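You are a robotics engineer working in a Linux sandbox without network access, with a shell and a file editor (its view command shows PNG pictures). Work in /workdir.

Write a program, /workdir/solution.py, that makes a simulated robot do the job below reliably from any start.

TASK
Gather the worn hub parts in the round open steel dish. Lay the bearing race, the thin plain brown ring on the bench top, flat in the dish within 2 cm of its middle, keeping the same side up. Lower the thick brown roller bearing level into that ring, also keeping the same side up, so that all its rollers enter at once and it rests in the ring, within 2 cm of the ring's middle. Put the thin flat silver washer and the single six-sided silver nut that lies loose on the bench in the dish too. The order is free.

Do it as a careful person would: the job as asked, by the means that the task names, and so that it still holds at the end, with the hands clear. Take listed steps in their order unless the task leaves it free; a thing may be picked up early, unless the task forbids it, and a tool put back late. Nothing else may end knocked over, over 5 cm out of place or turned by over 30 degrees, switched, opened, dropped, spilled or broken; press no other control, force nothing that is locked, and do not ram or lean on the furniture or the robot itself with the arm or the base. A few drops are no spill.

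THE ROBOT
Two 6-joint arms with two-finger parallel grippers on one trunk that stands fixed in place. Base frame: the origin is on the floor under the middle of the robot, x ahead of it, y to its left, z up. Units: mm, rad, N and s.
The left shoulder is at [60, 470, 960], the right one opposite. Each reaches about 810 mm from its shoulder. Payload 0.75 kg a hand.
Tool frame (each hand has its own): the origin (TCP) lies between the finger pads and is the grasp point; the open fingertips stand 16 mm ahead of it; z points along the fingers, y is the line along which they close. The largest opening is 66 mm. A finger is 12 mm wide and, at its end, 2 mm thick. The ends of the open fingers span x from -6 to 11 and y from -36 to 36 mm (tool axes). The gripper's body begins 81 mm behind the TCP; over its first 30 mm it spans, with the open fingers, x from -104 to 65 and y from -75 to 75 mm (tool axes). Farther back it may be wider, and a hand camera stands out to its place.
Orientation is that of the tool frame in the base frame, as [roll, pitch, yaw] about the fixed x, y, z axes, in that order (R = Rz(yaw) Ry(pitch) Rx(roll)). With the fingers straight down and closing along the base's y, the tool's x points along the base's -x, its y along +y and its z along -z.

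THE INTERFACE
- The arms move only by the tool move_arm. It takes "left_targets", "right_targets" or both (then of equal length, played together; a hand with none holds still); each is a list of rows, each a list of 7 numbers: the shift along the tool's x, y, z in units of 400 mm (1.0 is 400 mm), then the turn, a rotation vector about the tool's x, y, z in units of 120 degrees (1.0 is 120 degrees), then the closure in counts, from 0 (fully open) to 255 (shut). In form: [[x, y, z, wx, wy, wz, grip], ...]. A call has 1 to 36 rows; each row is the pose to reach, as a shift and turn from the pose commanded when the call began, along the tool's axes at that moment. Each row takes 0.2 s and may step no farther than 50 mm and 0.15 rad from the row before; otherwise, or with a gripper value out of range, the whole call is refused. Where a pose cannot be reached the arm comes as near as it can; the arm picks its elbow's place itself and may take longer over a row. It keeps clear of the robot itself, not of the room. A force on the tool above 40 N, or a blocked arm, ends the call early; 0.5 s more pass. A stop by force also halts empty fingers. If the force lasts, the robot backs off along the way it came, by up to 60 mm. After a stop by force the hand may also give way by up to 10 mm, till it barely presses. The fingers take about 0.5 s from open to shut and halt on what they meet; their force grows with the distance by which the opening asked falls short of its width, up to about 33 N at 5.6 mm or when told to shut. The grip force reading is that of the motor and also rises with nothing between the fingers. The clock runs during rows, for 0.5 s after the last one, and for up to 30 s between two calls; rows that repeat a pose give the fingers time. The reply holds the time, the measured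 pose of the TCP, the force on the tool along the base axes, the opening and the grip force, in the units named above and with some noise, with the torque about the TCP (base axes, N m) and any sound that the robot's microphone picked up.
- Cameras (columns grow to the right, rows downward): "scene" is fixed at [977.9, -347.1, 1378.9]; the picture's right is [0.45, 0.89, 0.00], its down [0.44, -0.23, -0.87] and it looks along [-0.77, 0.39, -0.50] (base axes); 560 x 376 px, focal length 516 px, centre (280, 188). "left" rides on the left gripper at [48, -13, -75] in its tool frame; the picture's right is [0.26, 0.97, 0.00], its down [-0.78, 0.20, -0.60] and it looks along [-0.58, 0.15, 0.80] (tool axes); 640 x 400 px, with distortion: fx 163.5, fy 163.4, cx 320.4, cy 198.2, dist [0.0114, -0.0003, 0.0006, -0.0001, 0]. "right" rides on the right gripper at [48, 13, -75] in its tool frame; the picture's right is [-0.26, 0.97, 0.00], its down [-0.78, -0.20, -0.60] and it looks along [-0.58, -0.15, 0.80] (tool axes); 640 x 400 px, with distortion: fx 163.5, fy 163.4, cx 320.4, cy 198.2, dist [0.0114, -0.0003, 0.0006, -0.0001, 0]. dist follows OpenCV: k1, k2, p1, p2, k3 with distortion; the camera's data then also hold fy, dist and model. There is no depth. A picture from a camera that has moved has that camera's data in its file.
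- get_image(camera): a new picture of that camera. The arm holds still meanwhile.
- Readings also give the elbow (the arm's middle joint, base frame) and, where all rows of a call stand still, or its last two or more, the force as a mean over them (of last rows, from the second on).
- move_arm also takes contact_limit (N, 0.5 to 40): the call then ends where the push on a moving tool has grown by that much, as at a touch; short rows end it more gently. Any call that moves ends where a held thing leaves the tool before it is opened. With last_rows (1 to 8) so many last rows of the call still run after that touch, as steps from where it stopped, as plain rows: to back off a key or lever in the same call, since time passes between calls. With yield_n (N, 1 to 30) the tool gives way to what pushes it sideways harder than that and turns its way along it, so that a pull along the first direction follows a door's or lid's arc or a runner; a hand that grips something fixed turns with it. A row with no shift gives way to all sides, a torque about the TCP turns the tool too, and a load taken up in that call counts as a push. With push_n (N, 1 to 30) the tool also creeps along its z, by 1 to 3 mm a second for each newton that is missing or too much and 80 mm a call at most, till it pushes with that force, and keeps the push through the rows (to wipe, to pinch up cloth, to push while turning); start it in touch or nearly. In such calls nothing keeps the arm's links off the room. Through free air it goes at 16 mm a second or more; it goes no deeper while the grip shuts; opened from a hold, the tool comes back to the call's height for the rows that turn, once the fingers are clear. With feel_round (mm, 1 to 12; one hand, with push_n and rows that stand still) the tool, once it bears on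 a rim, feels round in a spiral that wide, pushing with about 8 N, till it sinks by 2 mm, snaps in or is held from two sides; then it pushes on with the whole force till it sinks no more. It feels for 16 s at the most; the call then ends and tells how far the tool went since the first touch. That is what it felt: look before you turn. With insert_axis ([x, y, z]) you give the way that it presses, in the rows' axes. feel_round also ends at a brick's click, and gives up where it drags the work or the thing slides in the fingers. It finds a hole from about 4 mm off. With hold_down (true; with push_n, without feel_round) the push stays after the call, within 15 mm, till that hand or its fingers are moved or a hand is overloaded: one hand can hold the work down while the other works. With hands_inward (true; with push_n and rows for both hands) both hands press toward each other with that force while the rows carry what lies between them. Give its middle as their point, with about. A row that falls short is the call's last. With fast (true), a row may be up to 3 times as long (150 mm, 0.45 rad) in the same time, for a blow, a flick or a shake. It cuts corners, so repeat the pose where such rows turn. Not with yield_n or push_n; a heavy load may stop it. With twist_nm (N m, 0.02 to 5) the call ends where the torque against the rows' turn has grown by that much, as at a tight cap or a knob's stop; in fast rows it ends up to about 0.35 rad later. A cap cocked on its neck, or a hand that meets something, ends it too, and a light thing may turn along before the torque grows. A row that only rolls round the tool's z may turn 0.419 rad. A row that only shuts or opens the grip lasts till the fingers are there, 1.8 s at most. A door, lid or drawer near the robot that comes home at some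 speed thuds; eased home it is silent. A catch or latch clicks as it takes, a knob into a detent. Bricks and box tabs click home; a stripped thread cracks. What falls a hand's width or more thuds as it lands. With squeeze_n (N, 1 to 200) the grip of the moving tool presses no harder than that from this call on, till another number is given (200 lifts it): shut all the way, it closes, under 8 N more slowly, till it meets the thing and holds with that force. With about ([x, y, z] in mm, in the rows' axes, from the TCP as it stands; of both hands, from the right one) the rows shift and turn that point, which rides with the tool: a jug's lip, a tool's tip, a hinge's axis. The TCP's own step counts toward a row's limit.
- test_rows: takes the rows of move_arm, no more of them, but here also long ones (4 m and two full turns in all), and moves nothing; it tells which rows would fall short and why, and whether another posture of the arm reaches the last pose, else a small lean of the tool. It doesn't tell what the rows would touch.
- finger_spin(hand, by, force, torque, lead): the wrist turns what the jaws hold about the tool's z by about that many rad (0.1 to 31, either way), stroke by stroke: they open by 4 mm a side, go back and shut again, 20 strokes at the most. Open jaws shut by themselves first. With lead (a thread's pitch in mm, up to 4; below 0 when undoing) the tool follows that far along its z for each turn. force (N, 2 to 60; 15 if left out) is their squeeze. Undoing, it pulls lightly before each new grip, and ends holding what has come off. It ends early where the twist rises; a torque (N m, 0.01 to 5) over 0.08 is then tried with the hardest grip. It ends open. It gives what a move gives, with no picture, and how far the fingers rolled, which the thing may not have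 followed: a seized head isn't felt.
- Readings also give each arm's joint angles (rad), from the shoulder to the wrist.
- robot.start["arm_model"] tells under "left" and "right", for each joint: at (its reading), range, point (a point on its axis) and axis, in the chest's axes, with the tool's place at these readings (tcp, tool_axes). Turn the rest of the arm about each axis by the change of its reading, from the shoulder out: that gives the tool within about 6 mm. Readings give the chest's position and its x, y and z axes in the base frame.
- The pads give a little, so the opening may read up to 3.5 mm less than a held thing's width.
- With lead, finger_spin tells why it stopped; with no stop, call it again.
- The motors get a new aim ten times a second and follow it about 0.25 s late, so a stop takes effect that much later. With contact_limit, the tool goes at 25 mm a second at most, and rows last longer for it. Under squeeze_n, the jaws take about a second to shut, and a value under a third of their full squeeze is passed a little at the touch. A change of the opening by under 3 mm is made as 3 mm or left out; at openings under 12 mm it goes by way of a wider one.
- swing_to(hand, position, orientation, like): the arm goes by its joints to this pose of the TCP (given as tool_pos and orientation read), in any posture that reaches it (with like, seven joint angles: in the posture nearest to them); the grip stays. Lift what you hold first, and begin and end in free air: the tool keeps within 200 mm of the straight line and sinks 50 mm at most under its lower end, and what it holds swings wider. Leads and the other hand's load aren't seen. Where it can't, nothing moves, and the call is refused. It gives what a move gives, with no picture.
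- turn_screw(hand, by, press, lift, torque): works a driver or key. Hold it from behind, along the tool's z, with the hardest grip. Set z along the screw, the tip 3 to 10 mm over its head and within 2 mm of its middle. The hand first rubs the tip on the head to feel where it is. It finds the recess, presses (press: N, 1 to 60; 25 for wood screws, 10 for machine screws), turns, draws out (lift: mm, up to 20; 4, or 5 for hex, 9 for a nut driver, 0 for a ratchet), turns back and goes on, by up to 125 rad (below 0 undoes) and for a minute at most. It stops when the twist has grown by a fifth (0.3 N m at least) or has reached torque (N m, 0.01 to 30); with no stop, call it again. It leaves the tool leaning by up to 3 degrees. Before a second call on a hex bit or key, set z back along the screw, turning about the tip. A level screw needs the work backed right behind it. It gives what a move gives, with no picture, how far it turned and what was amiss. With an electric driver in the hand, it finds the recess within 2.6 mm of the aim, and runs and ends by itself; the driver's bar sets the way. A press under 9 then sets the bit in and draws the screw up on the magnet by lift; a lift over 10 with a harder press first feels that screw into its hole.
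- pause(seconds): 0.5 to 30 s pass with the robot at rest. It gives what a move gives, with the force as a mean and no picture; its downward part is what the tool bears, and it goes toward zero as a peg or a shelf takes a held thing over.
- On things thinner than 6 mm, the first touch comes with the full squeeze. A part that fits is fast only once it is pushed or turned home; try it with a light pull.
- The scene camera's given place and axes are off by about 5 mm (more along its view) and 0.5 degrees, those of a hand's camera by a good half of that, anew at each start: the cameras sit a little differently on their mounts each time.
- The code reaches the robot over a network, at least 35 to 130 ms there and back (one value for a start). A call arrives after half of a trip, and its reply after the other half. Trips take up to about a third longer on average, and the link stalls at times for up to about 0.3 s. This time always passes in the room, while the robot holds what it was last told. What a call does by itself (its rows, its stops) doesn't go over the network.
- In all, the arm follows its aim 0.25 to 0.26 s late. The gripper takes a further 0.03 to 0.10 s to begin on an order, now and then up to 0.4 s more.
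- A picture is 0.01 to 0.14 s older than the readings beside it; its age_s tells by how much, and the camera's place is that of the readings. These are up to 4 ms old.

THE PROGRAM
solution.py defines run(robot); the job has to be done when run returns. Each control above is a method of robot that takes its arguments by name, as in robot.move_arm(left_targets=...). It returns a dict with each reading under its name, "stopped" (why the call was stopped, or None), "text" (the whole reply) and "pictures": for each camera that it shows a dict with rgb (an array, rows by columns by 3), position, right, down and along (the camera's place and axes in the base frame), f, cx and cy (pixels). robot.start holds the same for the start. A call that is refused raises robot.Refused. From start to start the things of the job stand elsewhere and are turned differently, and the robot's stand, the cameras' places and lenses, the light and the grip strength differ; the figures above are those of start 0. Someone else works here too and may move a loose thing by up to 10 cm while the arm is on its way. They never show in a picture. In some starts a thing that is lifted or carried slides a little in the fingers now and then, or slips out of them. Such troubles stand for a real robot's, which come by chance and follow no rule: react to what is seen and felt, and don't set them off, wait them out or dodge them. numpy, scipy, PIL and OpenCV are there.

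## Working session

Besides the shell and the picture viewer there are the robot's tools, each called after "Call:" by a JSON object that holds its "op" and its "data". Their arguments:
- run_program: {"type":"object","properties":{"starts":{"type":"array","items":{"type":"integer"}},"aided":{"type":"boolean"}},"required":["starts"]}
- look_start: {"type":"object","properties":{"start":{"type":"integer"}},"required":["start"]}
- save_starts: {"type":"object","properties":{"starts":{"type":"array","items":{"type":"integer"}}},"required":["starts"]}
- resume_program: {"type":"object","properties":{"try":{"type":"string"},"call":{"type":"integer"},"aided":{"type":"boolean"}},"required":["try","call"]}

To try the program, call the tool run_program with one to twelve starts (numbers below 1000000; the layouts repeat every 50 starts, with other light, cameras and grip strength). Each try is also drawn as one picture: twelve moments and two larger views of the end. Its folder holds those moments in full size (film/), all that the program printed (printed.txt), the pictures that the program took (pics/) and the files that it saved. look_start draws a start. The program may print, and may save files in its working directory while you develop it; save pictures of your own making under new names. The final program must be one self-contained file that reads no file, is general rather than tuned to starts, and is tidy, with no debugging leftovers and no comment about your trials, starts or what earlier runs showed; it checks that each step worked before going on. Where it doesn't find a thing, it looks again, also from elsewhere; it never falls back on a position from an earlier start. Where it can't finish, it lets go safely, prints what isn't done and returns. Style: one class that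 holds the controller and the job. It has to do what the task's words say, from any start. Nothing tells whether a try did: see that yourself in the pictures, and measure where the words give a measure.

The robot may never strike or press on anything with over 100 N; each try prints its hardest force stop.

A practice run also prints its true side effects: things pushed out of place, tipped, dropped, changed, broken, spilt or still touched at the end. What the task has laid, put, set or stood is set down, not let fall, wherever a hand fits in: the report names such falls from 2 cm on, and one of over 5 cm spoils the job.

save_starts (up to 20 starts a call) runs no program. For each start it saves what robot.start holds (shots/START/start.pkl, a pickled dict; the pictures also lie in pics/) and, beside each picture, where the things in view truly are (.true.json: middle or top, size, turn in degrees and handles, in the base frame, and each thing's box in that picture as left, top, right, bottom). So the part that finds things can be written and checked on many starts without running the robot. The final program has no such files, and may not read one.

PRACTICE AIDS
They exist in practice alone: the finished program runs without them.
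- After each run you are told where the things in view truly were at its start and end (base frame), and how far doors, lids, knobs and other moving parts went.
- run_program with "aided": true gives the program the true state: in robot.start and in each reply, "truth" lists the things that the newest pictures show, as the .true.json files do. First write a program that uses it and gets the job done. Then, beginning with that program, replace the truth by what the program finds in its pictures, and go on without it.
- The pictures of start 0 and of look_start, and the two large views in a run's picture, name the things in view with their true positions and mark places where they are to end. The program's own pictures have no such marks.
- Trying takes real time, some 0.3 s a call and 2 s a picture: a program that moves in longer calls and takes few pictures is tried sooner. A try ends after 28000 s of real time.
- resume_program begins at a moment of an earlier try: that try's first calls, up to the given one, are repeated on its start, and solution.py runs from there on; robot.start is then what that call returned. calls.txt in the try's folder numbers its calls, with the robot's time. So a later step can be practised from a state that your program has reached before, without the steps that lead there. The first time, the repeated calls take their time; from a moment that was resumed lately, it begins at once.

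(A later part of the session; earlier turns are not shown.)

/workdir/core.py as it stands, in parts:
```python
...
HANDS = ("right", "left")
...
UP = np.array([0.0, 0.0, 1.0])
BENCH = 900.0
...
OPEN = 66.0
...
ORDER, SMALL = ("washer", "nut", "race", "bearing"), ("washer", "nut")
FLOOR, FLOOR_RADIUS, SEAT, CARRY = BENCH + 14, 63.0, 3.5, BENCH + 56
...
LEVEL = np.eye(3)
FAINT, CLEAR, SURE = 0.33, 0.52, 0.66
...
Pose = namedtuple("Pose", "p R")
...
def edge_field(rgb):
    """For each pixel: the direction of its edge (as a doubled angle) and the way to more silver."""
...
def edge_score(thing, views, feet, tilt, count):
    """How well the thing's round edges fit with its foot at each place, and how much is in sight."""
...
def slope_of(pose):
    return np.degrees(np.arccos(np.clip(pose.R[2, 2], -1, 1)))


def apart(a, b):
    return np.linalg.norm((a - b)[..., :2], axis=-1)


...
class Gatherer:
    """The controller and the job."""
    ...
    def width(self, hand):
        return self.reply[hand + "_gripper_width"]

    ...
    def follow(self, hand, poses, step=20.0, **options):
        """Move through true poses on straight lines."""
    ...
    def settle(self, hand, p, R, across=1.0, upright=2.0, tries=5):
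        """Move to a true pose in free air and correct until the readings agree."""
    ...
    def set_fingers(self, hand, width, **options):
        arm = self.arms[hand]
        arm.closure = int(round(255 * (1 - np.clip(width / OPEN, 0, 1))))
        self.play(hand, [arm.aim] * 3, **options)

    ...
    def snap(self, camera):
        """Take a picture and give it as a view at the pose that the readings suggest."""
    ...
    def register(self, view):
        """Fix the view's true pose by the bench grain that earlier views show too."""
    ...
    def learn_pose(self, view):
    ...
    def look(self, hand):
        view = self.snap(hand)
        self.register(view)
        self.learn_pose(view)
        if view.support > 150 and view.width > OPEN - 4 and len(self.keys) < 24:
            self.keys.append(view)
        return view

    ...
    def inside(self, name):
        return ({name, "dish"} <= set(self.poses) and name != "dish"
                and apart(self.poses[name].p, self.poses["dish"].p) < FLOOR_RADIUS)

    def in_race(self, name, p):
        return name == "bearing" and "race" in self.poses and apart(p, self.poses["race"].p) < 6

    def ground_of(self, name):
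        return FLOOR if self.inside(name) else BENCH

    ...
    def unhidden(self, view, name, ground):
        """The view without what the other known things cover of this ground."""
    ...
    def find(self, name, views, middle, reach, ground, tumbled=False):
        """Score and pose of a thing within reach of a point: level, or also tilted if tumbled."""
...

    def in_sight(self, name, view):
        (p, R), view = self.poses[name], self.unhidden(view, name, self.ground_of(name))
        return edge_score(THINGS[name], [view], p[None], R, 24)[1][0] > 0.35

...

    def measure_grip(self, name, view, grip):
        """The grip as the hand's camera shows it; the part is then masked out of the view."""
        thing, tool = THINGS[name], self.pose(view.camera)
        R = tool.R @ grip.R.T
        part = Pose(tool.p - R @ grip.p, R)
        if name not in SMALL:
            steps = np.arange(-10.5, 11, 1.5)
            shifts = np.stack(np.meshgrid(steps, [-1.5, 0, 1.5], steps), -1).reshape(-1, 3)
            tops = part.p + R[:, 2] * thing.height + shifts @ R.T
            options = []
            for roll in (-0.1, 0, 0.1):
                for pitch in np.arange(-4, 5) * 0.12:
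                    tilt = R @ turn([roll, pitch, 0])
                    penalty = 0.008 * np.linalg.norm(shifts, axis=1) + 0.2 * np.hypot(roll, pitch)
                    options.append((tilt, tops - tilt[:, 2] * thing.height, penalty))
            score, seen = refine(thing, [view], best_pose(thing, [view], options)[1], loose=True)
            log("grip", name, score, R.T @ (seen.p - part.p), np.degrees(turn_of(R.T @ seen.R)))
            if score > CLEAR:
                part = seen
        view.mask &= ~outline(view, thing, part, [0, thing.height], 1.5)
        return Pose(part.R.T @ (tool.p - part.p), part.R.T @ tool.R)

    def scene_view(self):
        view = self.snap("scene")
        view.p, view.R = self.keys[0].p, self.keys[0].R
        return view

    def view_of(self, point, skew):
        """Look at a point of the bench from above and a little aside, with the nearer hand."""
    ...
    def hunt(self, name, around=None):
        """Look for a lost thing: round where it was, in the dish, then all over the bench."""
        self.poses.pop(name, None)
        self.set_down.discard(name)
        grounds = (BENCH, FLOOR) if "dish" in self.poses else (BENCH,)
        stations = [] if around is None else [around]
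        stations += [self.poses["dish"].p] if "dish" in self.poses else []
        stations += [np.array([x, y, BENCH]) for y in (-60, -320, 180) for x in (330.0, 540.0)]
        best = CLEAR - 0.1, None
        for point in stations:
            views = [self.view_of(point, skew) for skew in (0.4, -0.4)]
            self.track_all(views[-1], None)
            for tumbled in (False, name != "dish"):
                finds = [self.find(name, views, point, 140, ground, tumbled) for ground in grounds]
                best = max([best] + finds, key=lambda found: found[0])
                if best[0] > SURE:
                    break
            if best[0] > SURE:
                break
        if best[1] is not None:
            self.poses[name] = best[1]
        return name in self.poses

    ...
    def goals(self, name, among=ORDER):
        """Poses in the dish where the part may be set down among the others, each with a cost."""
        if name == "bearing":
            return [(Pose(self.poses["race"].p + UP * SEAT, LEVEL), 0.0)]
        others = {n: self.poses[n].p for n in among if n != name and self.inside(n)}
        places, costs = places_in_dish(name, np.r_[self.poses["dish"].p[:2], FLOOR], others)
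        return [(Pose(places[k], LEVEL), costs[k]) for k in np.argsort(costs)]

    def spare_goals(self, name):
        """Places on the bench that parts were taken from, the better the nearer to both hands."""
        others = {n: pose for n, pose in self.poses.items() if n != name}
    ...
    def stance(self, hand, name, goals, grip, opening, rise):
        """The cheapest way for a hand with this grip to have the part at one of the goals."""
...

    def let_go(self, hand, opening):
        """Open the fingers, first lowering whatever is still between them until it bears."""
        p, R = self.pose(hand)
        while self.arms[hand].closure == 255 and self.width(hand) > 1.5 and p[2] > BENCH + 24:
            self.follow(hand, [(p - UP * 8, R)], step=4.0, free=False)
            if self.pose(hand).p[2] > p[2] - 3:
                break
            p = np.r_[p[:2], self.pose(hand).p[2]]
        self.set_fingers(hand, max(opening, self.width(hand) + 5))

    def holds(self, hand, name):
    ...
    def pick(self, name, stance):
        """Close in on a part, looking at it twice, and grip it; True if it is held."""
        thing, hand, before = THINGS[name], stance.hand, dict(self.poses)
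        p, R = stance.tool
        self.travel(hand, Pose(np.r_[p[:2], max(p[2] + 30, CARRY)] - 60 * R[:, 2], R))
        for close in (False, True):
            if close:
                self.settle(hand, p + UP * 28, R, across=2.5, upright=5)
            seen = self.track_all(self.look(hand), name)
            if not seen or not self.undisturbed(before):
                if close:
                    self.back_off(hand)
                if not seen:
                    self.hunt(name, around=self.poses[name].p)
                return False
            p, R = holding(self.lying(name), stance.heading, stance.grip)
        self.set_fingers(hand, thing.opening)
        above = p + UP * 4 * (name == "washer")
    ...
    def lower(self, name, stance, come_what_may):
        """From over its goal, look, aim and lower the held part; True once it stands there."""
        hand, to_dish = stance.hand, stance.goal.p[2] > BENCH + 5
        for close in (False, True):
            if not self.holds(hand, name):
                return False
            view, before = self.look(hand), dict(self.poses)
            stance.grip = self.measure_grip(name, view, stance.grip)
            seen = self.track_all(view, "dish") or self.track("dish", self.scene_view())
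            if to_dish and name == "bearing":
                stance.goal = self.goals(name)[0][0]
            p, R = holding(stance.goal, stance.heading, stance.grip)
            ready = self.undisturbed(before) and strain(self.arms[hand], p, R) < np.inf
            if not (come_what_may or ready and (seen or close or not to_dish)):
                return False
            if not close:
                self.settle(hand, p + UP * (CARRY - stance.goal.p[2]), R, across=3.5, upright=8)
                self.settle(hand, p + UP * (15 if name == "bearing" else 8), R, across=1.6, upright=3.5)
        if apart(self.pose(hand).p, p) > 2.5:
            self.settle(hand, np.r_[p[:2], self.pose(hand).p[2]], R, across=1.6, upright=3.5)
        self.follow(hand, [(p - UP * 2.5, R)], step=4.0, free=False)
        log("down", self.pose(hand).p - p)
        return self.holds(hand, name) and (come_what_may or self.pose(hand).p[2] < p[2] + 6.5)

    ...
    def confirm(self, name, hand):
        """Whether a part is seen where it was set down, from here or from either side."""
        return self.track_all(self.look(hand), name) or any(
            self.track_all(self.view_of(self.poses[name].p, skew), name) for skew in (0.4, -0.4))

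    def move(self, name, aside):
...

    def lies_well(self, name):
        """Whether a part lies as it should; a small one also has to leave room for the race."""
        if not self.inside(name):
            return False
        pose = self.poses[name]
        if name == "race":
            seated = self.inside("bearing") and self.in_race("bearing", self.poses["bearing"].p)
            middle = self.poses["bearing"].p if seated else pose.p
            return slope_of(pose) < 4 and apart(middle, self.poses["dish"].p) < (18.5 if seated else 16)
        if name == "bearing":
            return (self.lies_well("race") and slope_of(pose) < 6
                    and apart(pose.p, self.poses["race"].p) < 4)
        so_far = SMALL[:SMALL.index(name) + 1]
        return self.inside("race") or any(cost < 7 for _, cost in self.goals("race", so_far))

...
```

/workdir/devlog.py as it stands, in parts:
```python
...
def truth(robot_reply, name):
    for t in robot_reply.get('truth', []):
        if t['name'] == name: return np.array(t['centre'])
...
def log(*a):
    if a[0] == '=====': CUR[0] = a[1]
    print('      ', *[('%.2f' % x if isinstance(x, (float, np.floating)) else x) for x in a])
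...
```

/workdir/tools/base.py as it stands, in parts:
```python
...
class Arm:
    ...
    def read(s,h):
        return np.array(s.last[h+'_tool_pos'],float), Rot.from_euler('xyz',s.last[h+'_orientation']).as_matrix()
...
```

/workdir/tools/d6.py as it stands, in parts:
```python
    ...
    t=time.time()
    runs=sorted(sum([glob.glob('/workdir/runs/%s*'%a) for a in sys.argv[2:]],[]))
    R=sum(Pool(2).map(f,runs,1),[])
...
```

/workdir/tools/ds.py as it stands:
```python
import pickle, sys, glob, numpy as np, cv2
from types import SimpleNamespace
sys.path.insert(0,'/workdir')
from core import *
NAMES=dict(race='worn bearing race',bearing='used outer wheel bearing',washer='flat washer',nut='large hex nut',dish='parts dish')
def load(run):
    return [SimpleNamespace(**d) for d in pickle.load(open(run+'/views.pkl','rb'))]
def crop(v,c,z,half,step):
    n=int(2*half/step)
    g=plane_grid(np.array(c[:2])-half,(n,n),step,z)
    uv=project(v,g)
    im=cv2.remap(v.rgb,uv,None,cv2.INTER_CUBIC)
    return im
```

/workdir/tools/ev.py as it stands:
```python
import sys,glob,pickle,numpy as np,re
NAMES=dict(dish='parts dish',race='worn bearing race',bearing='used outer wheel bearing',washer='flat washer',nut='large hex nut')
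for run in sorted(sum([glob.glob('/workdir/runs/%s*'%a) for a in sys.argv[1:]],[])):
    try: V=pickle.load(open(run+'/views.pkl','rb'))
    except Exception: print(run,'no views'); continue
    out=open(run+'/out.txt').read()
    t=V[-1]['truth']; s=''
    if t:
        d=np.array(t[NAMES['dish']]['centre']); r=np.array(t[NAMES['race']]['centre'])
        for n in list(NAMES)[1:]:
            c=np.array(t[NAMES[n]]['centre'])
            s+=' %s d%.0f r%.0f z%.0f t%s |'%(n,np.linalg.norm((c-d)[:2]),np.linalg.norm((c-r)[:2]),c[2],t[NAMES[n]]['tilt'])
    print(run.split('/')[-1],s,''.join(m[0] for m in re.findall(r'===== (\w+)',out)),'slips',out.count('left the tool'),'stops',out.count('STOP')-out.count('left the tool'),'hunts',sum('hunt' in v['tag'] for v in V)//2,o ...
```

View /tmp/o.png

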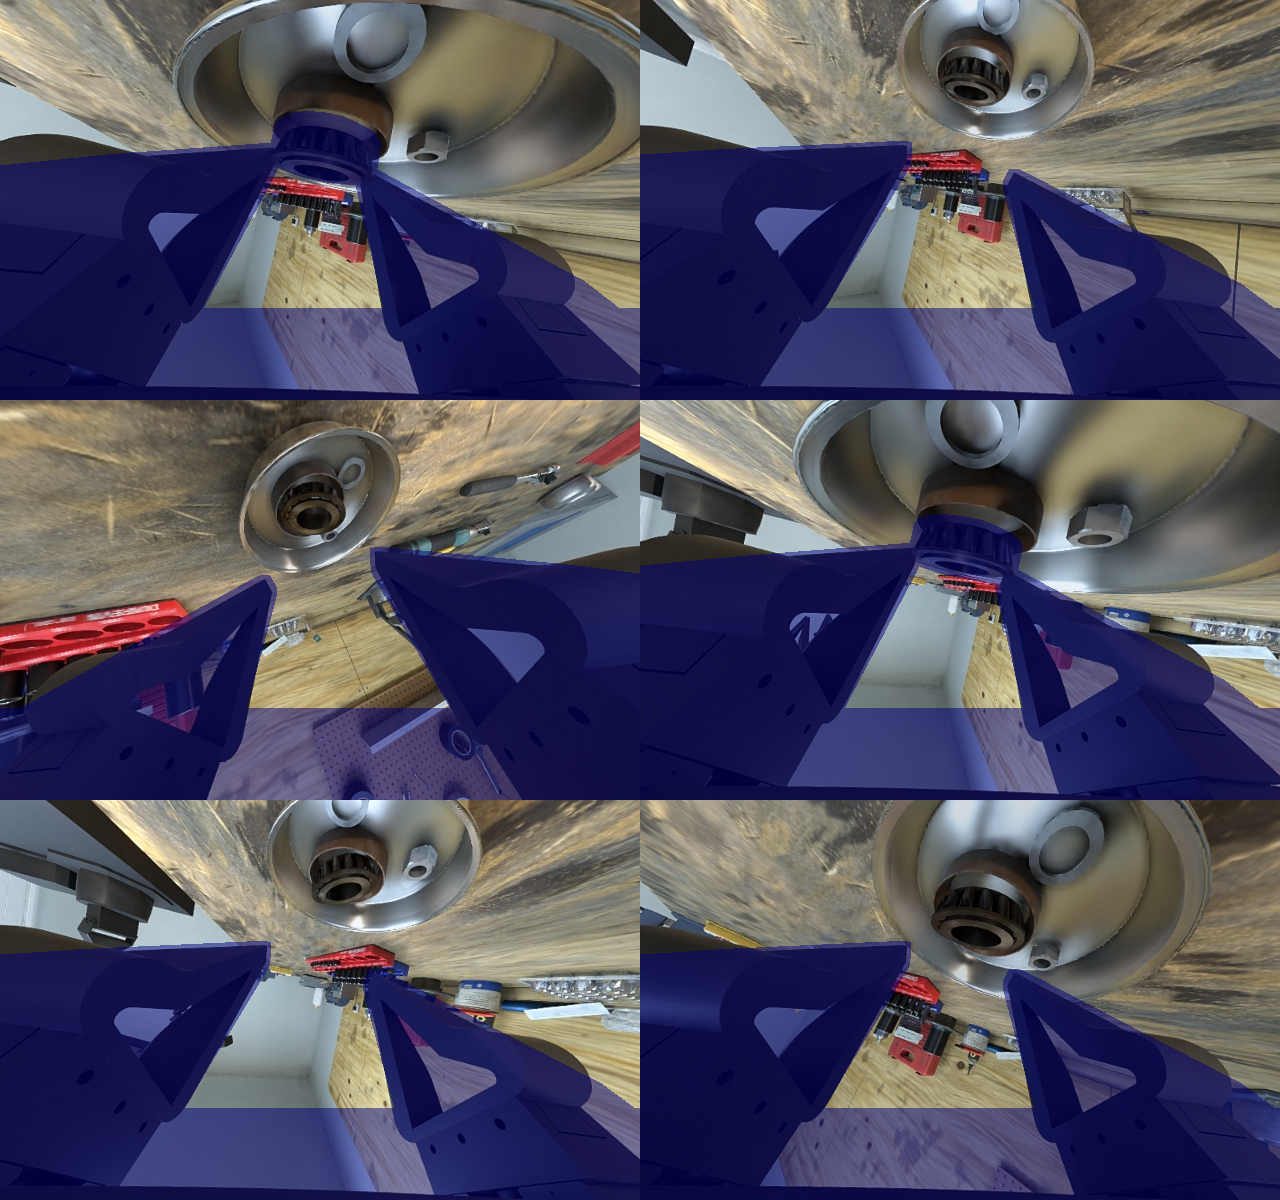

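```bash
cd /workdir && python3 - <<'E'
s=open('core.py').read()
def rep(a,b):
    global s
    assert s.count(a)==1,(s.count(a),a)
    s=s.replace(a,b)
rep('''        view = self.snap(hand)
        self.register(view)
        self.learn_pose(view)
        if view.support > 150 and view.width > OPEN - 4 and len(self.keys) < 24:
''','''        """A view from a hand; where the bench grain fixes it well, the arm learns from it."""
        view = self.snap(hand)
        self.register(view)
        if view.support < (60 if np.linalg.norm(view.p - view.guess[0]) < 3.5 else 300):
            view.p, view.R = view.guess
            return view
        self.learn_pose(view)
        if view.support > 300 and view.width > OPEN - 4 and len(self.keys) < 24:
''')
rep('''apart(p, self.poses["race"].p) < 6
''','''apart(p, self.poses["race"].p) < 9
''')
a=s.index('    def in_sight(self'); b=s.index('    def measure_grip')
s=s[:a]+'''    def in_sight(self, name, views):
        (p, R), ground = self.poses[name], self.ground_of(name)
        views = [self.unhidden(view, name, ground) for view in views]
        return edge_score(THINGS[name], views, p[None], R, 24)[1][0] > 0.35

    def track(self, name, views, closely=False):
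        """Look for a thing where it was and, if it has gone, round about; True if it is seen."""
        last, ground = self.poses[name], self.ground_of(name)
        if not (closely or name == "dish" or self.in_sight(name, views)):
            return False
        lay_level = slope_of(last) < 1 and last.p[2] < ground + SEAT + 1
        score, pose = self.find(name, views, last.p, 7, ground, closely or not lay_level)
        if score < CLEAR and self.in_sight(name, views):
            for other_ground in {ground, BENCH}:
                far_score, far = self.find(name, views, last.p, 125, other_ground)
                if far_score > max(CLEAR + 0.06, score + 0.15):
                    score, pose = far_score, far
        if name == "dish" and score > CLEAR and apart(pose.p, last.p) > 6:
            for other in list(filter(self.inside, ORDER)):
                self.poses[other] = Pose(self.poses[other].p + pose.p - last.p, self.poses[other].R)
        if score > (FAINT if closely else CLEAR):
            self.poses[name] = pose
        if not self.inside(name):
            self.set_down.discard(name)
        return score > FAINT

    def track_all(self, views, target):
        """Bring all known things up to date; True if the target is seen."""
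        seen = {name: self.track(name, views, closely=name == target != "dish")
                for name in THINGS if name in self.poses}
        return seen.get(target, False)

'''+s[b:]
rep('self.track_all(views[-1], None)','self.track_all(views, None)')
rep('seen = self.track_all(self.look(hand), name)\n','seen = self.track_all([self.look(hand)], name)\n')
rep('''self.track_all(view, "dish") or self.track("dish", self.scene_view())''','''self.track_all([view], "dish") or self.track("dish", [self.scene_view()])''')
rep('''        if apart(self.pose(hand).p, p) > 2.5:
            self.settle(hand, np.r_[p[:2], self.pose(hand).p[2]], R, across=1.6, upright=3.5)
        self.follow(hand, [(p - UP * 2.5, R)], step=4.0, free=False)
''','''        if name == "bearing":
            self.settle(hand, p + UP * 11, R, across=0.9, upright=2.5)
        elif apart(self.pose(hand).p, p) > 2.5:
            self.settle(hand, np.r_[p[:2], self.pose(hand).p[2]], R, across=1.6, upright=3.5)
        self.follow(hand, [(p - UP * 2.5, R)], step=4.0, free=False)
        log("before", self.pose(hand).p - p)
        self.bear_down(hand, p[2] - 6)
''')
rep('''        """Open the fingers, first lowering whatever is still between them until it bears."""
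        p, R = self.pose(hand)
        while self.arms[hand].closure == 255 and self.width(hand) > 1.5 and p[2] > BENCH + 24:
            self.follow(hand, [(p - UP * 8, R)], step=4.0, free=False)
            if self.pose(hand).p[2] > p[2] - 3:
                break
            p = np.r_[p[:2], self.pose(hand).p[2]]
        self.set_fingers(hand, max(opening, self.width(hand) + 5))
''','''        """Open the fingers, first lowering whatever is still between them until it bears."""
        if self.arms[hand].closure == 255 and self.width(hand) > 1.5:
            self.bear_down(hand, BENCH + 18, step=7.0)
        self.set_fingers(hand, max(opening, self.width(hand) + 5))
''')
rep('''    def let_go(self, hand, opening):''','''    def bear_down(self, hand, lowest, step=3.0):
        """Lower the hand step by step until it no longer sinks, or is down to the given height."""
        p, R = self.pose(hand)
        while p[2] > lowest:
            self.follow(hand, [(p - UP * step, R)], free=False)
            height = self.pose(hand).p[2]
            if height > p[2] - 0.4 * step:
                break
            p = np.r_[p[:2], height]

    def let_go(self, hand, opening):''')
rep('''        """Whether a part is seen where it was set down, from here or from either side."""
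        return self.track_all(self.look(hand), name) or any(
            self.track_all(self.view_of(self.poses[name].p, skew), name) for skew in (0.4, -0.4))
''','''        """Whether a part is seen where it was set down; the bearing's seat takes two views."""
        views = [self.look(hand)]
        if name != "bearing" and self.track_all(views, name):
            return True
        for skew in (0.4, -0.4):
            views.append(self.view_of(self.poses[name].p, skew))
            if self.track_all(views, name):
                return True
        return False
''')
rep('''            seated = self.inside("bearing") and self.in_race("bearing", self.poses["bearing"].p)
            middle = self.poses["bearing"].p if seated else pose.p
            return slope_of(pose) < 4 and apart(middle, self.poses["dish"].p) < (18.5 if seated else 16)
        if name == "bearing":
            return (self.lies_well("race") and slope_of(pose) < 6
                    and apart(pose.p, self.poses["race"].p) < 4)
''','''            middle, most = (self.poses["bearing"].p, 18.5) if self.seated() else (pose.p, 16.0)
            return slope_of(pose) < 4 and apart(middle, self.poses["dish"].p) < most
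        if name == "bearing":
            return self.seated() and self.lies_well("race")
''')
rep('''    def lies_well(self, name):''','''    def seated(self):
        pose = self.poses.get("bearing")
        return (pose is not None and self.in_race("bearing", pose.p)
                and slope_of(pose) < 6 and pose.p[2] < FLOOR + SEAT + 4)

    def lies_well(self, name):''')
open('core.py','w').write(s)
E
grep -n "in_sight\|track(" core.py; cat > tools/d10.py <<'E'
"""race tracking while the bearing is held"""
import sys
from ds import *
import core
core.log=lambda *a:None
np.set_printoptions(precision=1,suppress=True)
for run in sorted(sum([glob.glob('/workdir/runs/%s*'%a) for a in sys.argv[1:]],[])):
    V=load(run)
    for v in V:
        if v.tag=='put bearing' and v.camera in HANDS and v.support>150 and 'race' in v.poses:
            v.field=edge_field(v.rgb); g=Gatherer.__new__(Gatherer); g.poses={n:Pose(*p) for n,p in v.poses.items()}
            if not g.inside('race'): continue
            s,p=g.find('race',[v],g.poses['race'].p,7,FLOOR); s2,p2=g.find('race',[v],g.poses['race'].p,7,FLOOR,True)
            tr=np.array(v.truth[NAMES['race']]['centre'])-np.array(v.truth[NAMES['dish']]['centre'])
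            seen=edge_score(THINGS['race'],[g.unhidden(v,'race',FLOOR)],p.p[None],LEVEL,24)[1][0]
            print(run[-11:],v.call,'lean %2.0f seen %.2f score %.2f tumbled %.2f %.0f'%(np.degrees(np.arccos(-v.tool[1][2,2])),seen,s,s2,slope_of(p2)),'moved',(p.p-g.poses['race'].p)[:2],'err',(p.p-g.poses['dish'].p-tr)[:2])
E
cd tools; python3 d10.py 015 016
```

```text
804:    def in_sight(self, name, views):
809:    def track(self, name, views, closely=False):
812:        if not (closely or name == "dish" or self.in_sight(name, views)):
816:        if score < CLEAR and self.in_sight(name, views):
832:        seen = {name: self.track(name, views, closely=name == target != "dish")
1067:            seen = self.track_all([view], "dish") or self.track("dish", [self.scene_view()])
015_start18 83 lean  5 seen 0.28 score 0.69 tumbled 0.69 0 moved [ 0.2 -0. ] err [-0.6 -0.4]
015_start18 87 lean  6 seen 0.31 score 0.70 tumbled 0.70 0 moved [ 0.2 -0.1] err [-0.9 -0.7]
015_start19 85 lean 19 seen 0.46 score 0.67 tumbled 0.67 0 moved [0.1 0.5] err [-2.3 -1.3]
015_start19 89 lean 19 seen 0.36 score 0.60 tumbled 0.60 0 moved [-0.2  0. ] err [-0.7 -0. ]
015_start20 98 lean  6 seen 0.33 score 0.71 tumbled 0.71 0 moved [ 0.3 -0.1] err [0.2 0.2]
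015_start20 101 lean  6 seen 0.27 score 0.63 tumbled 0.63 0 moved [0.2 0.1] err [-0.2 -0. ]
015_start21 80 lean 28 seen 0.43 score 0.71 tumbled 0.71 0 moved [-0.3 -0.3] err [-0.  -0.5]
015_start21 82 lean 27 seen 0.36 score 0.62 tumbled 0.62 0 moved [0.2 0. ] err [ 0.1 -0.5]
015_start22 76 lean 20 seen 0.46 score 0.69 tumbled 0.69 0 moved [0.2 0. ] err [-0.3  0.2]
015_start22 78 lean 20 seen 0.29 score 0.56 tumbled 0.56 0 moved [-0.2  0. ] err [-1.1  0.1]
015_start23 96 lean 14 seen 0.37 score 0.70 tumbled 0.70 0 moved [0.3 0.1] err [ 0.4 -0.4]
015_start23 98 lean 13 seen 0.30 score 0.68 tumbled 0.68 0 moved [-0.1  0.1] err [-0.2 -0.3]
/016_start0 295 lean 40 seen 0.39 score 0.64 tumbled 0.64 0 moved [0.2 0.1] err [-0.2 -0.3]
/016_start0 299 lean 40 seen 0.33 score 0.58 tumbled 0.58 0 moved [0.1 0. ] err [-0.1 -0.4]
016_start24 95 lean 42 seen 0.42 score 0.61 tumbled 0.61 0 moved [-0.  -0.4] err [-0.6 -0.2]
016_start24 99 lean 43 seen 0.37 score 0.47 tumbled 0.47 0 moved [ 0.1 -0.3] err [-0.4 -0.5]
016_start24 115 lean 28 seen 0.39 score 0.71 tumbled 0.71 0 moved [-0.2  0. ] err [-0.4 -0.5]
016_start24 118 lean 31 seen 0.34 score 0.62 tumbled 0.62 0 moved [0.3 0.4] err [ 0.1 -0.1]
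016_start25 146 lean 39 seen 0.42 score 0.72 tumbled 0.72 0 moved [ 0.1 -0.3] err [-0.1  0.3]
016_start25 149 lean 40 seen 0.35 score 0.58 tumbled 0.58 0 moved [ 0.  -0.1] err [0.1 0.1]
016_start26 98 lean  7 seen 0.25 score 0.58 tumbled 0.58 0 moved [ 0.3 -0. ] err [1.6 1.5]
016_start26 103 lean  6 seen 0.20 score 0.57 tumbled 0.57 0 moved [0.2 0.1] err [0.6 0.7]
016_start26 118 lean 21 seen 0.44 score 0.67 tumbled 0.67 0 moved [-1.7 -0.8] err [-0.8 -0.1]
016_start26 121 lean 22 seen 0.35 score 0.57 tumbled 0.57 0 moved [-0.  0.] err [0.  0.2]
016_start27 83 lean 19 seen 0.37 score 0.66 tumbled 0.66 0 moved [0.4 0.2] err [-0.2  0.2]
016_start27 87 lean 19 seen 0.36 score 0.64 tumbled 0.64 0 moved [ 0.1 -0.1] err [-0.3 -0.4]
016_start28 89 lean 31 seen 0.40 score 0.64 tumbled 0.64 0 moved [ 0.1 -0.5] err [0.  0.3]
016_start28 92 lean 31 seen 0.35 score 0.61 tumbled 0.61 0 moved [-0.1  0.1] err [-0.2 -0.3]
016_start29 78 lean  8 seen 0.33 score 0.69 tumbled 0.69 0 moved [-0.2  0.1] err [ 0.  -0.1]
016_start29 81 lean  8 seen 0.25 score 0.62 tumbled 0.62 0 moved [0.  0.1] err [-0.2 -0.3]
/016_start4 101 lean 45 seen 0.00 score -0.00 tumbled -0.00 0 moved [-7. -7.] err [ 1.  -7.1]
/016_start4 105 lean 46 seen 0.00 score -0.00 tumbled -0.00 0 moved [-7. -7.] err [ 1.  -7.1]
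/016_start4 121 lean 50 seen 0.59 score 0.53 tumbled 0.53 0 moved [-7.6  5.7] err [0.4 5.5]
/016_start4 123 lean 50 seen 0.55 score 0.56 tumbled 0.56 0 moved [-1.2 -2.3] err [-0.8  3.2]
/016_start4 125 lean 50 seen 0.37 score 0.46 tumbled 0.46 0 moved [ 0.9 -3.3] err [-1.6 -3.7]
/016_start4 149 lean 39 seen 0.39 score 0.63 tumbled 0.63 0 moved [-0. -1.] err [-0.6  1.8]
```

```bash
cd /workdir && python3 - <<'E'
s=open('core.py').read()
def rep(a,b):
    global s
    assert s.count(a)==1,(s.count(a),a)
    s=s.replace(a,b)
rep('''            seen = self.track_all([view], "dish") or self.track("dish", [self.scene_view()])
            if to_dish and name == "bearing":
                stance.goal = self.goals(name)[0][0]
''','''            if to_dish and name == "bearing":
                seen = self.track_all([view], "race")
                stance.goal = self.goals(name)[0][0]
            else:
                seen = self.track_all([view], "dish") or self.track("dish", [self.scene_view()])
''')
open('core.py','w').write(s)
E
cat core.py devlog.py > solution.py; sed -n 1055,1125p core.py
```

```text
        share = max(0.0, 1 - 200 / (apart(over, p) + 1))
        between = np.r_[(p + share * (over - p))[:2], top], R @ turn(share * turn_of(R.T @ end_R))
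        return self.follow(hand, ([(low, R)] if share > 0.1 else []) + [between, (over, end_R)], step=15.0)

    def lower(self, name, stance, come_what_may):
        """From over its goal, look, aim and lower the held part; True once it stands there."""
        hand, to_dish = stance.hand, stance.goal.p[2] > BENCH + 5
        for close in (False, True):
            if not self.holds(hand, name):
                return False
            view, before = self.look(hand), dict(self.poses)
            stance.grip = self.measure_grip(name, view, stance.grip)
            if to_dish and name == "bearing":
                seen = self.track_all([view], "race")
                stance.goal = self.goals(name)[0][0]
            else:
                seen = self.track_all([view], "dish") or self.track("dish", [self.scene_view()])
            p, R = holding(stance.goal, stance.heading, stance.grip)
            ready = self.undisturbed(before) and strain(self.arms[hand], p, R) < np.inf
            if not (come_what_may or ready and (seen or close or not to_dish)):
                return False
            if not close:
                self.settle(hand, p + UP * (CARRY - stance.goal.p[2]), R, across=3.5, upright=8)
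                self.settle(hand, p + UP * (15 if name == "bearing" else 8), R, across=1.6, upright=3.5)
        if name == "bearing":
            self.settle(hand, p + UP * 11, R, across=0.9, upright=2.5)
        elif apart(self.pose(hand).p, p) > 2.5:
            self.settle(hand, np.r_[p[:2], self.pose(hand).p[2]], R, across=1.6, upright=3.5)
        self.follow(hand, [(p - UP * 2.5, R)], step=4.0, free=False)
        log("before", self.pose(hand).p - p)
        self.bear_down(hand, p[2] - 6)
        log("down", self.pose(hand).p - p)
        return self.holds(hand, name) and (come_what_may or self.pose(hand).p[2] < p[2] + 6.5)

    def put(self, name, stance):
        """Set the held part down at its goal, or else on the bench; False if it is lost."""
        thing, hand = THINGS[name], stance.hand
        for attempt in range(6):
            self.carry(hand, stance)
            if self.lower(name, stance, come_what_may=attempt == 5):
                self.set_fingers(hand, max(thing.release, self.width(hand) + 5))
                self.poses[name] = Pose(np.r_[stance.goal.p[:2], min(stance.goal.p[2], FLOOR)], LEVEL)
                return True
            if not self.holds(hand, name):
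                break
            again = self.stance(hand, name, self.goals(name), stance.grip, thing.release, 40)
            if again.cost > TOO_TIGHT or attempt > 2:
                again = self.stance(hand, name, self.spare_goals(name), stance.grip, thing.release, 40)
            stance = again if again.cost < np.inf else stance
        self.let_go(hand, thing.release)
        return False

    def confirm(self, name, hand):
        """Whether a part is seen where it was set down; the bearing's seat takes two views."""
        views = [self.look(hand)]
        if name != "bearing" and self.track_all(views, name):
            return True
        for skew in (0.4, -0.4):
            views.append(self.view_of(self.poses[name].p, skew))
            if self.track_all(views, name):
                return True
        return False

    def move(self, name, aside):
        """One try at taking a part to its place, or aside to where it can be gripped anew."""
        cost, pick, put = self.plan(name, [] if aside else self.goals(name))
        if cost > TOO_TIGHT and not aside and self.lies_well(name):
            self.set_down.add(name)
            return
        if cost > TOO_TIGHT:
            relay = self.plan(name, self.spare_goals(name))
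```

Call:
{"op": "run_program", "data": {"starts": [4,25,16,17], "aided": true}}

```text
start 4: the program ran to its end; ended at 167 s after 100 calls; force stops 0; side effects: none; picture: runs/017_start4/film.png
truly, at the start (base frame, mm): worn bearing race middle [500.0, 160.0, 907.0], turned -90.0 degrees; dish top [583.0, 12.0, 914.0], turned 116.0 degrees; used outer wheel bearing middle [532.0, -249.0, 908.0], turned -83.0 degrees; flat washer middle [386.0, 111.0, 901.0], turned -29.0 degrees; parts dish middle [583.0, 12.0, 921.0], turned 116.0 degrees; large hex nut middle [420.0, -50.0, 905.0], turned -90.0 degrees
truly, at the end (base frame, mm): worn bearing race middle [582.0, 3.0, 921.0], turned -38.0 degrees; dish top [582.0, 12.0, 914.0], turned 115.0 degrees; used outer wheel bearing middle [582.0, 3.0, 927.0], turned -20.0 degrees; flat washer middle [553.0, 43.0, 915.0], turned -27.0 degrees; parts dish middle [582.0, 12.0, 921.0], turned 115.0 degrees; large hex nut middle [617.0, 32.0, 919.0], turned -17.0 degrees; hand ratchet middle [600.0, 368.0, 910.0], turned -90.0 degrees; short socket middle [649.0, -486.0, 917.0], turned -131.0 degrees; short socket middle [654.0, -466.0, 917.0], turned -107.0 degrees; short socket middle [643.0, -506.0, 917.0], turned -111.0 degrees; short socket middle [660.0, -445.0, 917.0], turned -139.0 degrees; short socket middle [668.0, -424.0, 918.0], turned -35.0 degrees; short socket middle [674.0, -400.0, 918.0], turned -109.0 degrees; short socket middle [683.0, -374.0, 918.0], turned -105.0 degrees; short socket middle [691.0, -346.0, 918.0], turned -103.0 degrees; deep socket middle [719.0, -392.0, 935.0], turned -85.0 degrees
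truly, parts that move: hand ratchet reverse lever turns from -30 (shut) to 30 (open) degrees: -30 at the start, -30 to -30 on the way, -30 at the end; hand ratchet drive square turns from 0 (shut) to 360 (open) degrees: -0 at the start, -0 to -0 on the way, -0 at the end; cordless ratchet trigger slides from 0 (shut) to 4 (open) mm: -0 at the start, -0 to -0 on the way, -0 at the end; universal joint head turns from -28 (shut) to 28 (open) degrees: 13 at the start, 13 to 13 on the way, 13 at the end
All parts are in the dish.

start 25: the program ran to its end; ended at 167 s after 105 calls; force stops 0; side effects: none; picture: runs/017_start25/film.png
truly, at the start (base frame, mm): worn bearing race middle [473.0, 149.0, 907.0], turned 102.0 degrees; dish top [560.0, 20.0, 914.0], turned -90.0 degrees; used outer wheel bearing middle [517.0, -272.0, 908.0], turned -85.0 degrees; flat washer middle [379.0, 146.0, 901.0], turned 171.0 degrees; parts dish middle [560.0, 20.0, 921.0], turned -90.0 degrees; large hex nut middle [420.0, -50.0, 905.0], turned -90.0 degrees
truly, at the end (base frame, mm): worn bearing race middle [555.0, 18.0, 921.0], turned 138.0 degrees; dish top [560.0, 20.0, 914.0], turned -90.0 degrees; used outer wheel bearing middle [556.0, 18.0, 927.0], turned -24.0 degrees; flat washer middle [601.0, -5.0, 915.0], turned 178.0 degrees; parts dish middle [560.0, 20.0, 921.0], turned -90.0 degrees; large hex nut middle [599.0, 41.0, 919.0], turned -78.0 degrees; grease brush middle [448.0, 513.0, 904.0], turned -89.0 degrees; hand ratchet drive square middle [600.0, 460.0, 921.0], turned to -0.0 degrees (shut 0.0, open 360.0); hand ratchet middle [600.0, 368.0, 910.0], turned -90.0 degrees; red shop rag middle [480.0, 679.0, 903.0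], its own corners [[361.0, 794.0, 901.0], [366.0, 567.0, 901.0], [599.0, 568.0, 901.0], [600.0, 794.0, 901.0]], 97% lying open; short socket middle [649.0, -486.0, 917.0], turned -131.0 degrees; short socket middle [654.0, -466.0, 917.0], turned -107.0 degrees; short socket middle [643.0, -506.0, 917.0], turned -111.0 degrees; short socket middle [660.0, -445.0, 917.0], turned -139.0 degrees; short socket middle [668.0, -424.0, 918.0], turned -35.0 degrees; short socket middle [675.0, -400.0, 918.0], turned -109.0 degrees
truly, parts that move: universal joint head turns from -28 (shut) to 28 (open) degrees: 13 at the start, 13 to 13 on the way, 13 at the end; hand ratchet reverse lever turns from -30 (shut) to 30 (open) degrees: -30 at the start, -30 to -30 on the way, -30 at the end; hand ratchet drive square turns from 0 (shut) to 360 (open) degrees: -0 at the start, -0 to -0 on the way, -0 at the end; cordless ratchet trigger slides from 0 (shut) to 4 (open) mm: -0 at the start, -0 to -0 on the way, -0 at the end
All parts are in the dish.

start 16: the program ran to its end; ended at 166 s after 102 calls; force stops 0; side effects: none; picture: runs/017_start16/film.png
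truly, at the start (base frame, mm): worn bearing race middle [484.0, 259.0, 907.0], turned 130.0 degrees; dish top [524.0, 51.0, 914.0], turned -95.0 degrees; used outer wheel bearing middle [461.0, -169.0, 908.0], turned 45.0 degrees; flat washer middle [400.0, 174.0, 901.0], turned -171.0 degrees; parts dish middle [524.0, 51.0, 921.0], turned -95.0 degrees; large hex nut middle [420.0, 50.0, 905.0], turned -90.0 degrees; grease brush middle [448.0, 613.0, 904.0], turned -89.0 degrees; red shop rag middle [480.0, 779.0, 903.0], its own corners [[361.0, 894.0, 901.0], [366.0, 667.0, 901.0], [599.0, 668.0, 901.0], [600.0, 894.0, 901.0]], 97% lying open
truly, at the end (base frame, mm): worn bearing race middle [528.0, 54.0, 921.0], turned 120.0 degrees; dish top [524.0, 51.0, 914.0], turned -95.0 degrees; used outer wheel bearing middle [528.0, 54.0, 926.0], turned 97.0 degrees; flat washer middle [559.0, 17.0, 915.0], turned -177.0 degrees; parts dish middle [524.0, 51.0, 921.0], turned -95.0 degrees; large hex nut middle [525.0, 5.0, 919.0], turned -145.0 degrees; grease brush middle [448.0, 613.0, 904.0], turned -89.0 degrees; hand ratchet middle [600.0, 468.0, 910.0], turned -90.0 degrees; short socket middle [643.0, -406.0, 917.0], turned -111.0 degrees; short socket middle [649.0, -386.0, 917.0], turned -131.0 degrees; short socket middle [654.0, -366.0, 917.0], turned -107.0 degrees; short socket middle [660.0, -345.0, 917.0], turned -139.0 degrees; short socket middle [668.0, -324.0, 918.0], turned -35.0 degrees; short socket middle [675.0, -300.0, 918.0], turned -109.0 degrees; short socket middle [683.0, -274.0, 918.0], turned -105.0 degrees; short socket middle [691.0, -246.0, 918.0], turned -103.0 degrees
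truly, parts that move: cordless ratchet trigger slides from 0 (shut) to 4 (open) mm: -0 at the start, -0 to -0 on the way, -0 at the end; hand ratchet reverse lever turns from -30 (shut) to 30 (open) degrees: -30 at the start, -30 to -30 on the way, -30 at the end; hand ratchet drive square turns from 0 (shut) to 360 (open) degrees: -0 at the start, -0 to -0 on the way, -0 at the end; cordless ratchet reverse lever turns from -30 (shut) to 30 (open) degrees: -30 at the start, -30 to -30 on the way, -30 at the end; cordless ratchet drive square turns from 0 (shut) to 360 (open) degrees: 0 at the start, 0 to 0 on the way, 0 at the end
All parts are in the dish.

start 17: the program ran to its end; ended at 176 s after 103 calls; force stops 0; side effects: none; picture: runs/017_start17/film.png
truly, at the start (base frame, mm): worn bearing race middle [479.0, 102.0, 907.0], turned 159.0 degrees; dish top [517.0, -39.0, 914.0], turned 169.0 degrees; used outer wheel bearing middle [463.0, -250.0, 908.0], turned -116.0 degrees; flat washer middle [312.0, 70.0, 901.0], turned -29.0 degrees; parts dish middle [517.0, -39.0, 921.0], turned 169.0 degrees; large hex nut middle [370.0, -100.0, 905.0], turned -90.0 degrees; hand ratchet middle [550.0, 318.0, 910.0], turned -90.0 degrees
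truly, at the end (base frame, mm): worn bearing race middle [511.0, -43.0, 921.0], turned -168.0 degrees; dish top [517.0, -39.0, 914.0], turned 168.0 degrees; used outer wheel bearing middle [511.0, -43.0, 926.0], turned -101.0 degrees; flat washer middle [549.0, -6.0, 915.0], turned -50.0 degrees; parts dish middle [517.0, -39.0, 921.0], turned 168.0 degrees; large hex nut middle [560.0, -38.0, 919.0], turned -61.0 degrees; short socket middle [610.0, -495.0, 917.0], turned -139.0 degrees; short socket middle [618.0, -474.0, 918.0], turned -35.0 degrees; short socket middle [604.0, -516.0, 917.0], turned -107.0 degrees; short socket middle [624.0, -450.0, 918.0], turned -109.0 degrees; short socket middle [599.0, -536.0, 917.0], turned -131.0 degrees; short socket middle [633.0, -424.0, 918.0], turned -105.0 degrees; short socket middle [593.0, -556.0, 917.0], turned -111.0 degrees; short socket middle [641.0, -396.0, 918.0], turned -103.0 degrees; socket tray middle [654.0, -418.0, 919.0], turned -105.0 degrees; deep socket middle [668.0, -442.0, 935.0], turned -85.0 degrees
truly, parts that move: cordless ratchet trigger slides from 0 (shut) to 4 (open) mm: -0 at the start, -0 to -0 on the way, -0 at the end; hand ratchet reverse lever turns from -30 (shut) to 30 (open) degrees: -30 at the start, -30 to -30 on the way, -30 at the end; hand ratchet drive square turns from 0 (shut) to 360 (open) degrees: -0 at the start, -0 to -0 on the way, -0 at the end; cordless ratchet reverse lever turns from -30 (shut) to 30 (open) degrees: -30 at the start, -30 to -30 on the way, -30 at the end; cordless ratchet drive square turns from 0 (shut) to 360 (open) degrees: 0 at the start, 0 to 0 on the way, 0 at the end; universal joint head turns from -28 (shut) to 28 (open) degrees: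 13 at the start, 13 to 13 on the way, 13 at the end
All parts are in the dish.
```

```bash
cd /workdir && python3 tools/ev.py 017; grep -h "closed\|down\|before" runs/017*/out.txt | awk '{printf "%s | ", $0; if (/down/) print ""}' | sed 's/  */ /g'; grep -c "sup 0" runs/017*/out.txt
```

```text
017_start16  race d5 r0 z921 t0 | bearing d5 r0 z926 t2 | washer d49 r48 z915 t0 | nut d46 r49 z919 t0 | wnrb slips 0 stops 0 hunts 0 All parts are in the dish.
017_start17  race d7 r0 z921 t0 | bearing d7 r0 z926 t1 | washer d46 r53 z915 t0 | nut d43 r49 z919 t0 | wnrb slips 0 stops 0 hunts 0 All parts are in the dish.
017_start25  race d5 r0 z921 t0 | bearing d4 r1 z927 t2 | washer d48 r51 z915 t0 | nut d44 r50 z919 t0 | wnrb slips 0 stops 0 hunts 0 All parts are in the dish.
017_start4  race d9 r0 z921 t0 | bearing d9 r0 z927 t4 | washer d42 r49 z915 t0 | nut d40 r45 z919 t0 | wnrbb slips 0 stops 0 hunts 0 All parts are in the dish.
 closed 24.20 32.10 [ 0.4 -1.2 -0.4] | before [ 1. -1.4 1.7] | down [ 2.3 -1.9 0.4] | 
 closed 20.20 32.80 [-0.8 -2.1 1.1] | before [-0.1 -0.1 1.2] | down [ 0.3 -0.6 1.2] | 
 closed 5.70 32.20 [ 0.3 -0.6 0.9] | before [ 2.2 -1. 0.9] | down [ 3.5 -1.9 0.7] | 
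 closed 55.70 31.60 [-0.3 0.1 -0.6] | before [0.1 1.3 1.8] | down [0.1 1.4 1.9] | 
 closed 24.10 33.10 [2.7 0.3 0.3] | before [0.9 1.8 0.7] | down [3.1 2.8 0.6] | 
 closed 20.10 32.90 [ 0.9 -0.2 0.9] | before [0.4 0.1 0.2] | down [0.9 0.4 0.1] | 
 closed 6.20 32.90 [ 0.5 -0.5 1.5] | before [-0.9 -0.3 -0.1] | down [-0.5 -0.9 -0.2] | 
 closed 55.60 33.30 [-0.3 -0.4 0.6] | before [0.8 0.4 1.8] | down [1.8 1.2 1.5] | 
 closed 24.40 32.80 [-2.1 -2.4 -0.4] | before [-0.2 1. 0.6] | down [0.6 0.1 0.2] | 
 closed 18.10 32.80 [ 0.3 -0.8 0.3] | before [ 1.7 0.7 -0.1] | down [ 2.7 -0.1 -0.4] | 
 closed 5.90 32.80 [-0.6 -0.3 -1.1] | before [-0.5 -0.9 0.2] | down [ 0.4 -1.8 -0.2] | 
 closed 55.50 33.10 [0.1 0.1 0.5] | before [0.8 1.2 2.2] | down [1.2 1.6 2.2] | 
 closed 24.10 21.40 [ 0.1 -2.3 0.9] | before [ 0.4 0.3 -6.1] | down [ 0.4 0.3 -6.1] | 
 closed 18.20 20.60 [-0.2 -0.3 -1. ] | before [-1.2 0.1 -5.2] | down [-0.3 -0.8 -6.6] | 
 closed 7.30 20.90 [ 0.9 0.7 -0.9] | before [1.2 0.1 1.5] | down [ 1.6 -0.5 1.2] | 
 closed 55.20 20.90 [-1.2 0.8 -2.6] | before [0.8 0.8 6.5] | down [1.6 1.6 6.2] | 
runs/017_start16/out.txt:0
runs/017_start17/out.txt:1
runs/017_start25/out.txt:1
runs/017_start4/out.txt:1
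```

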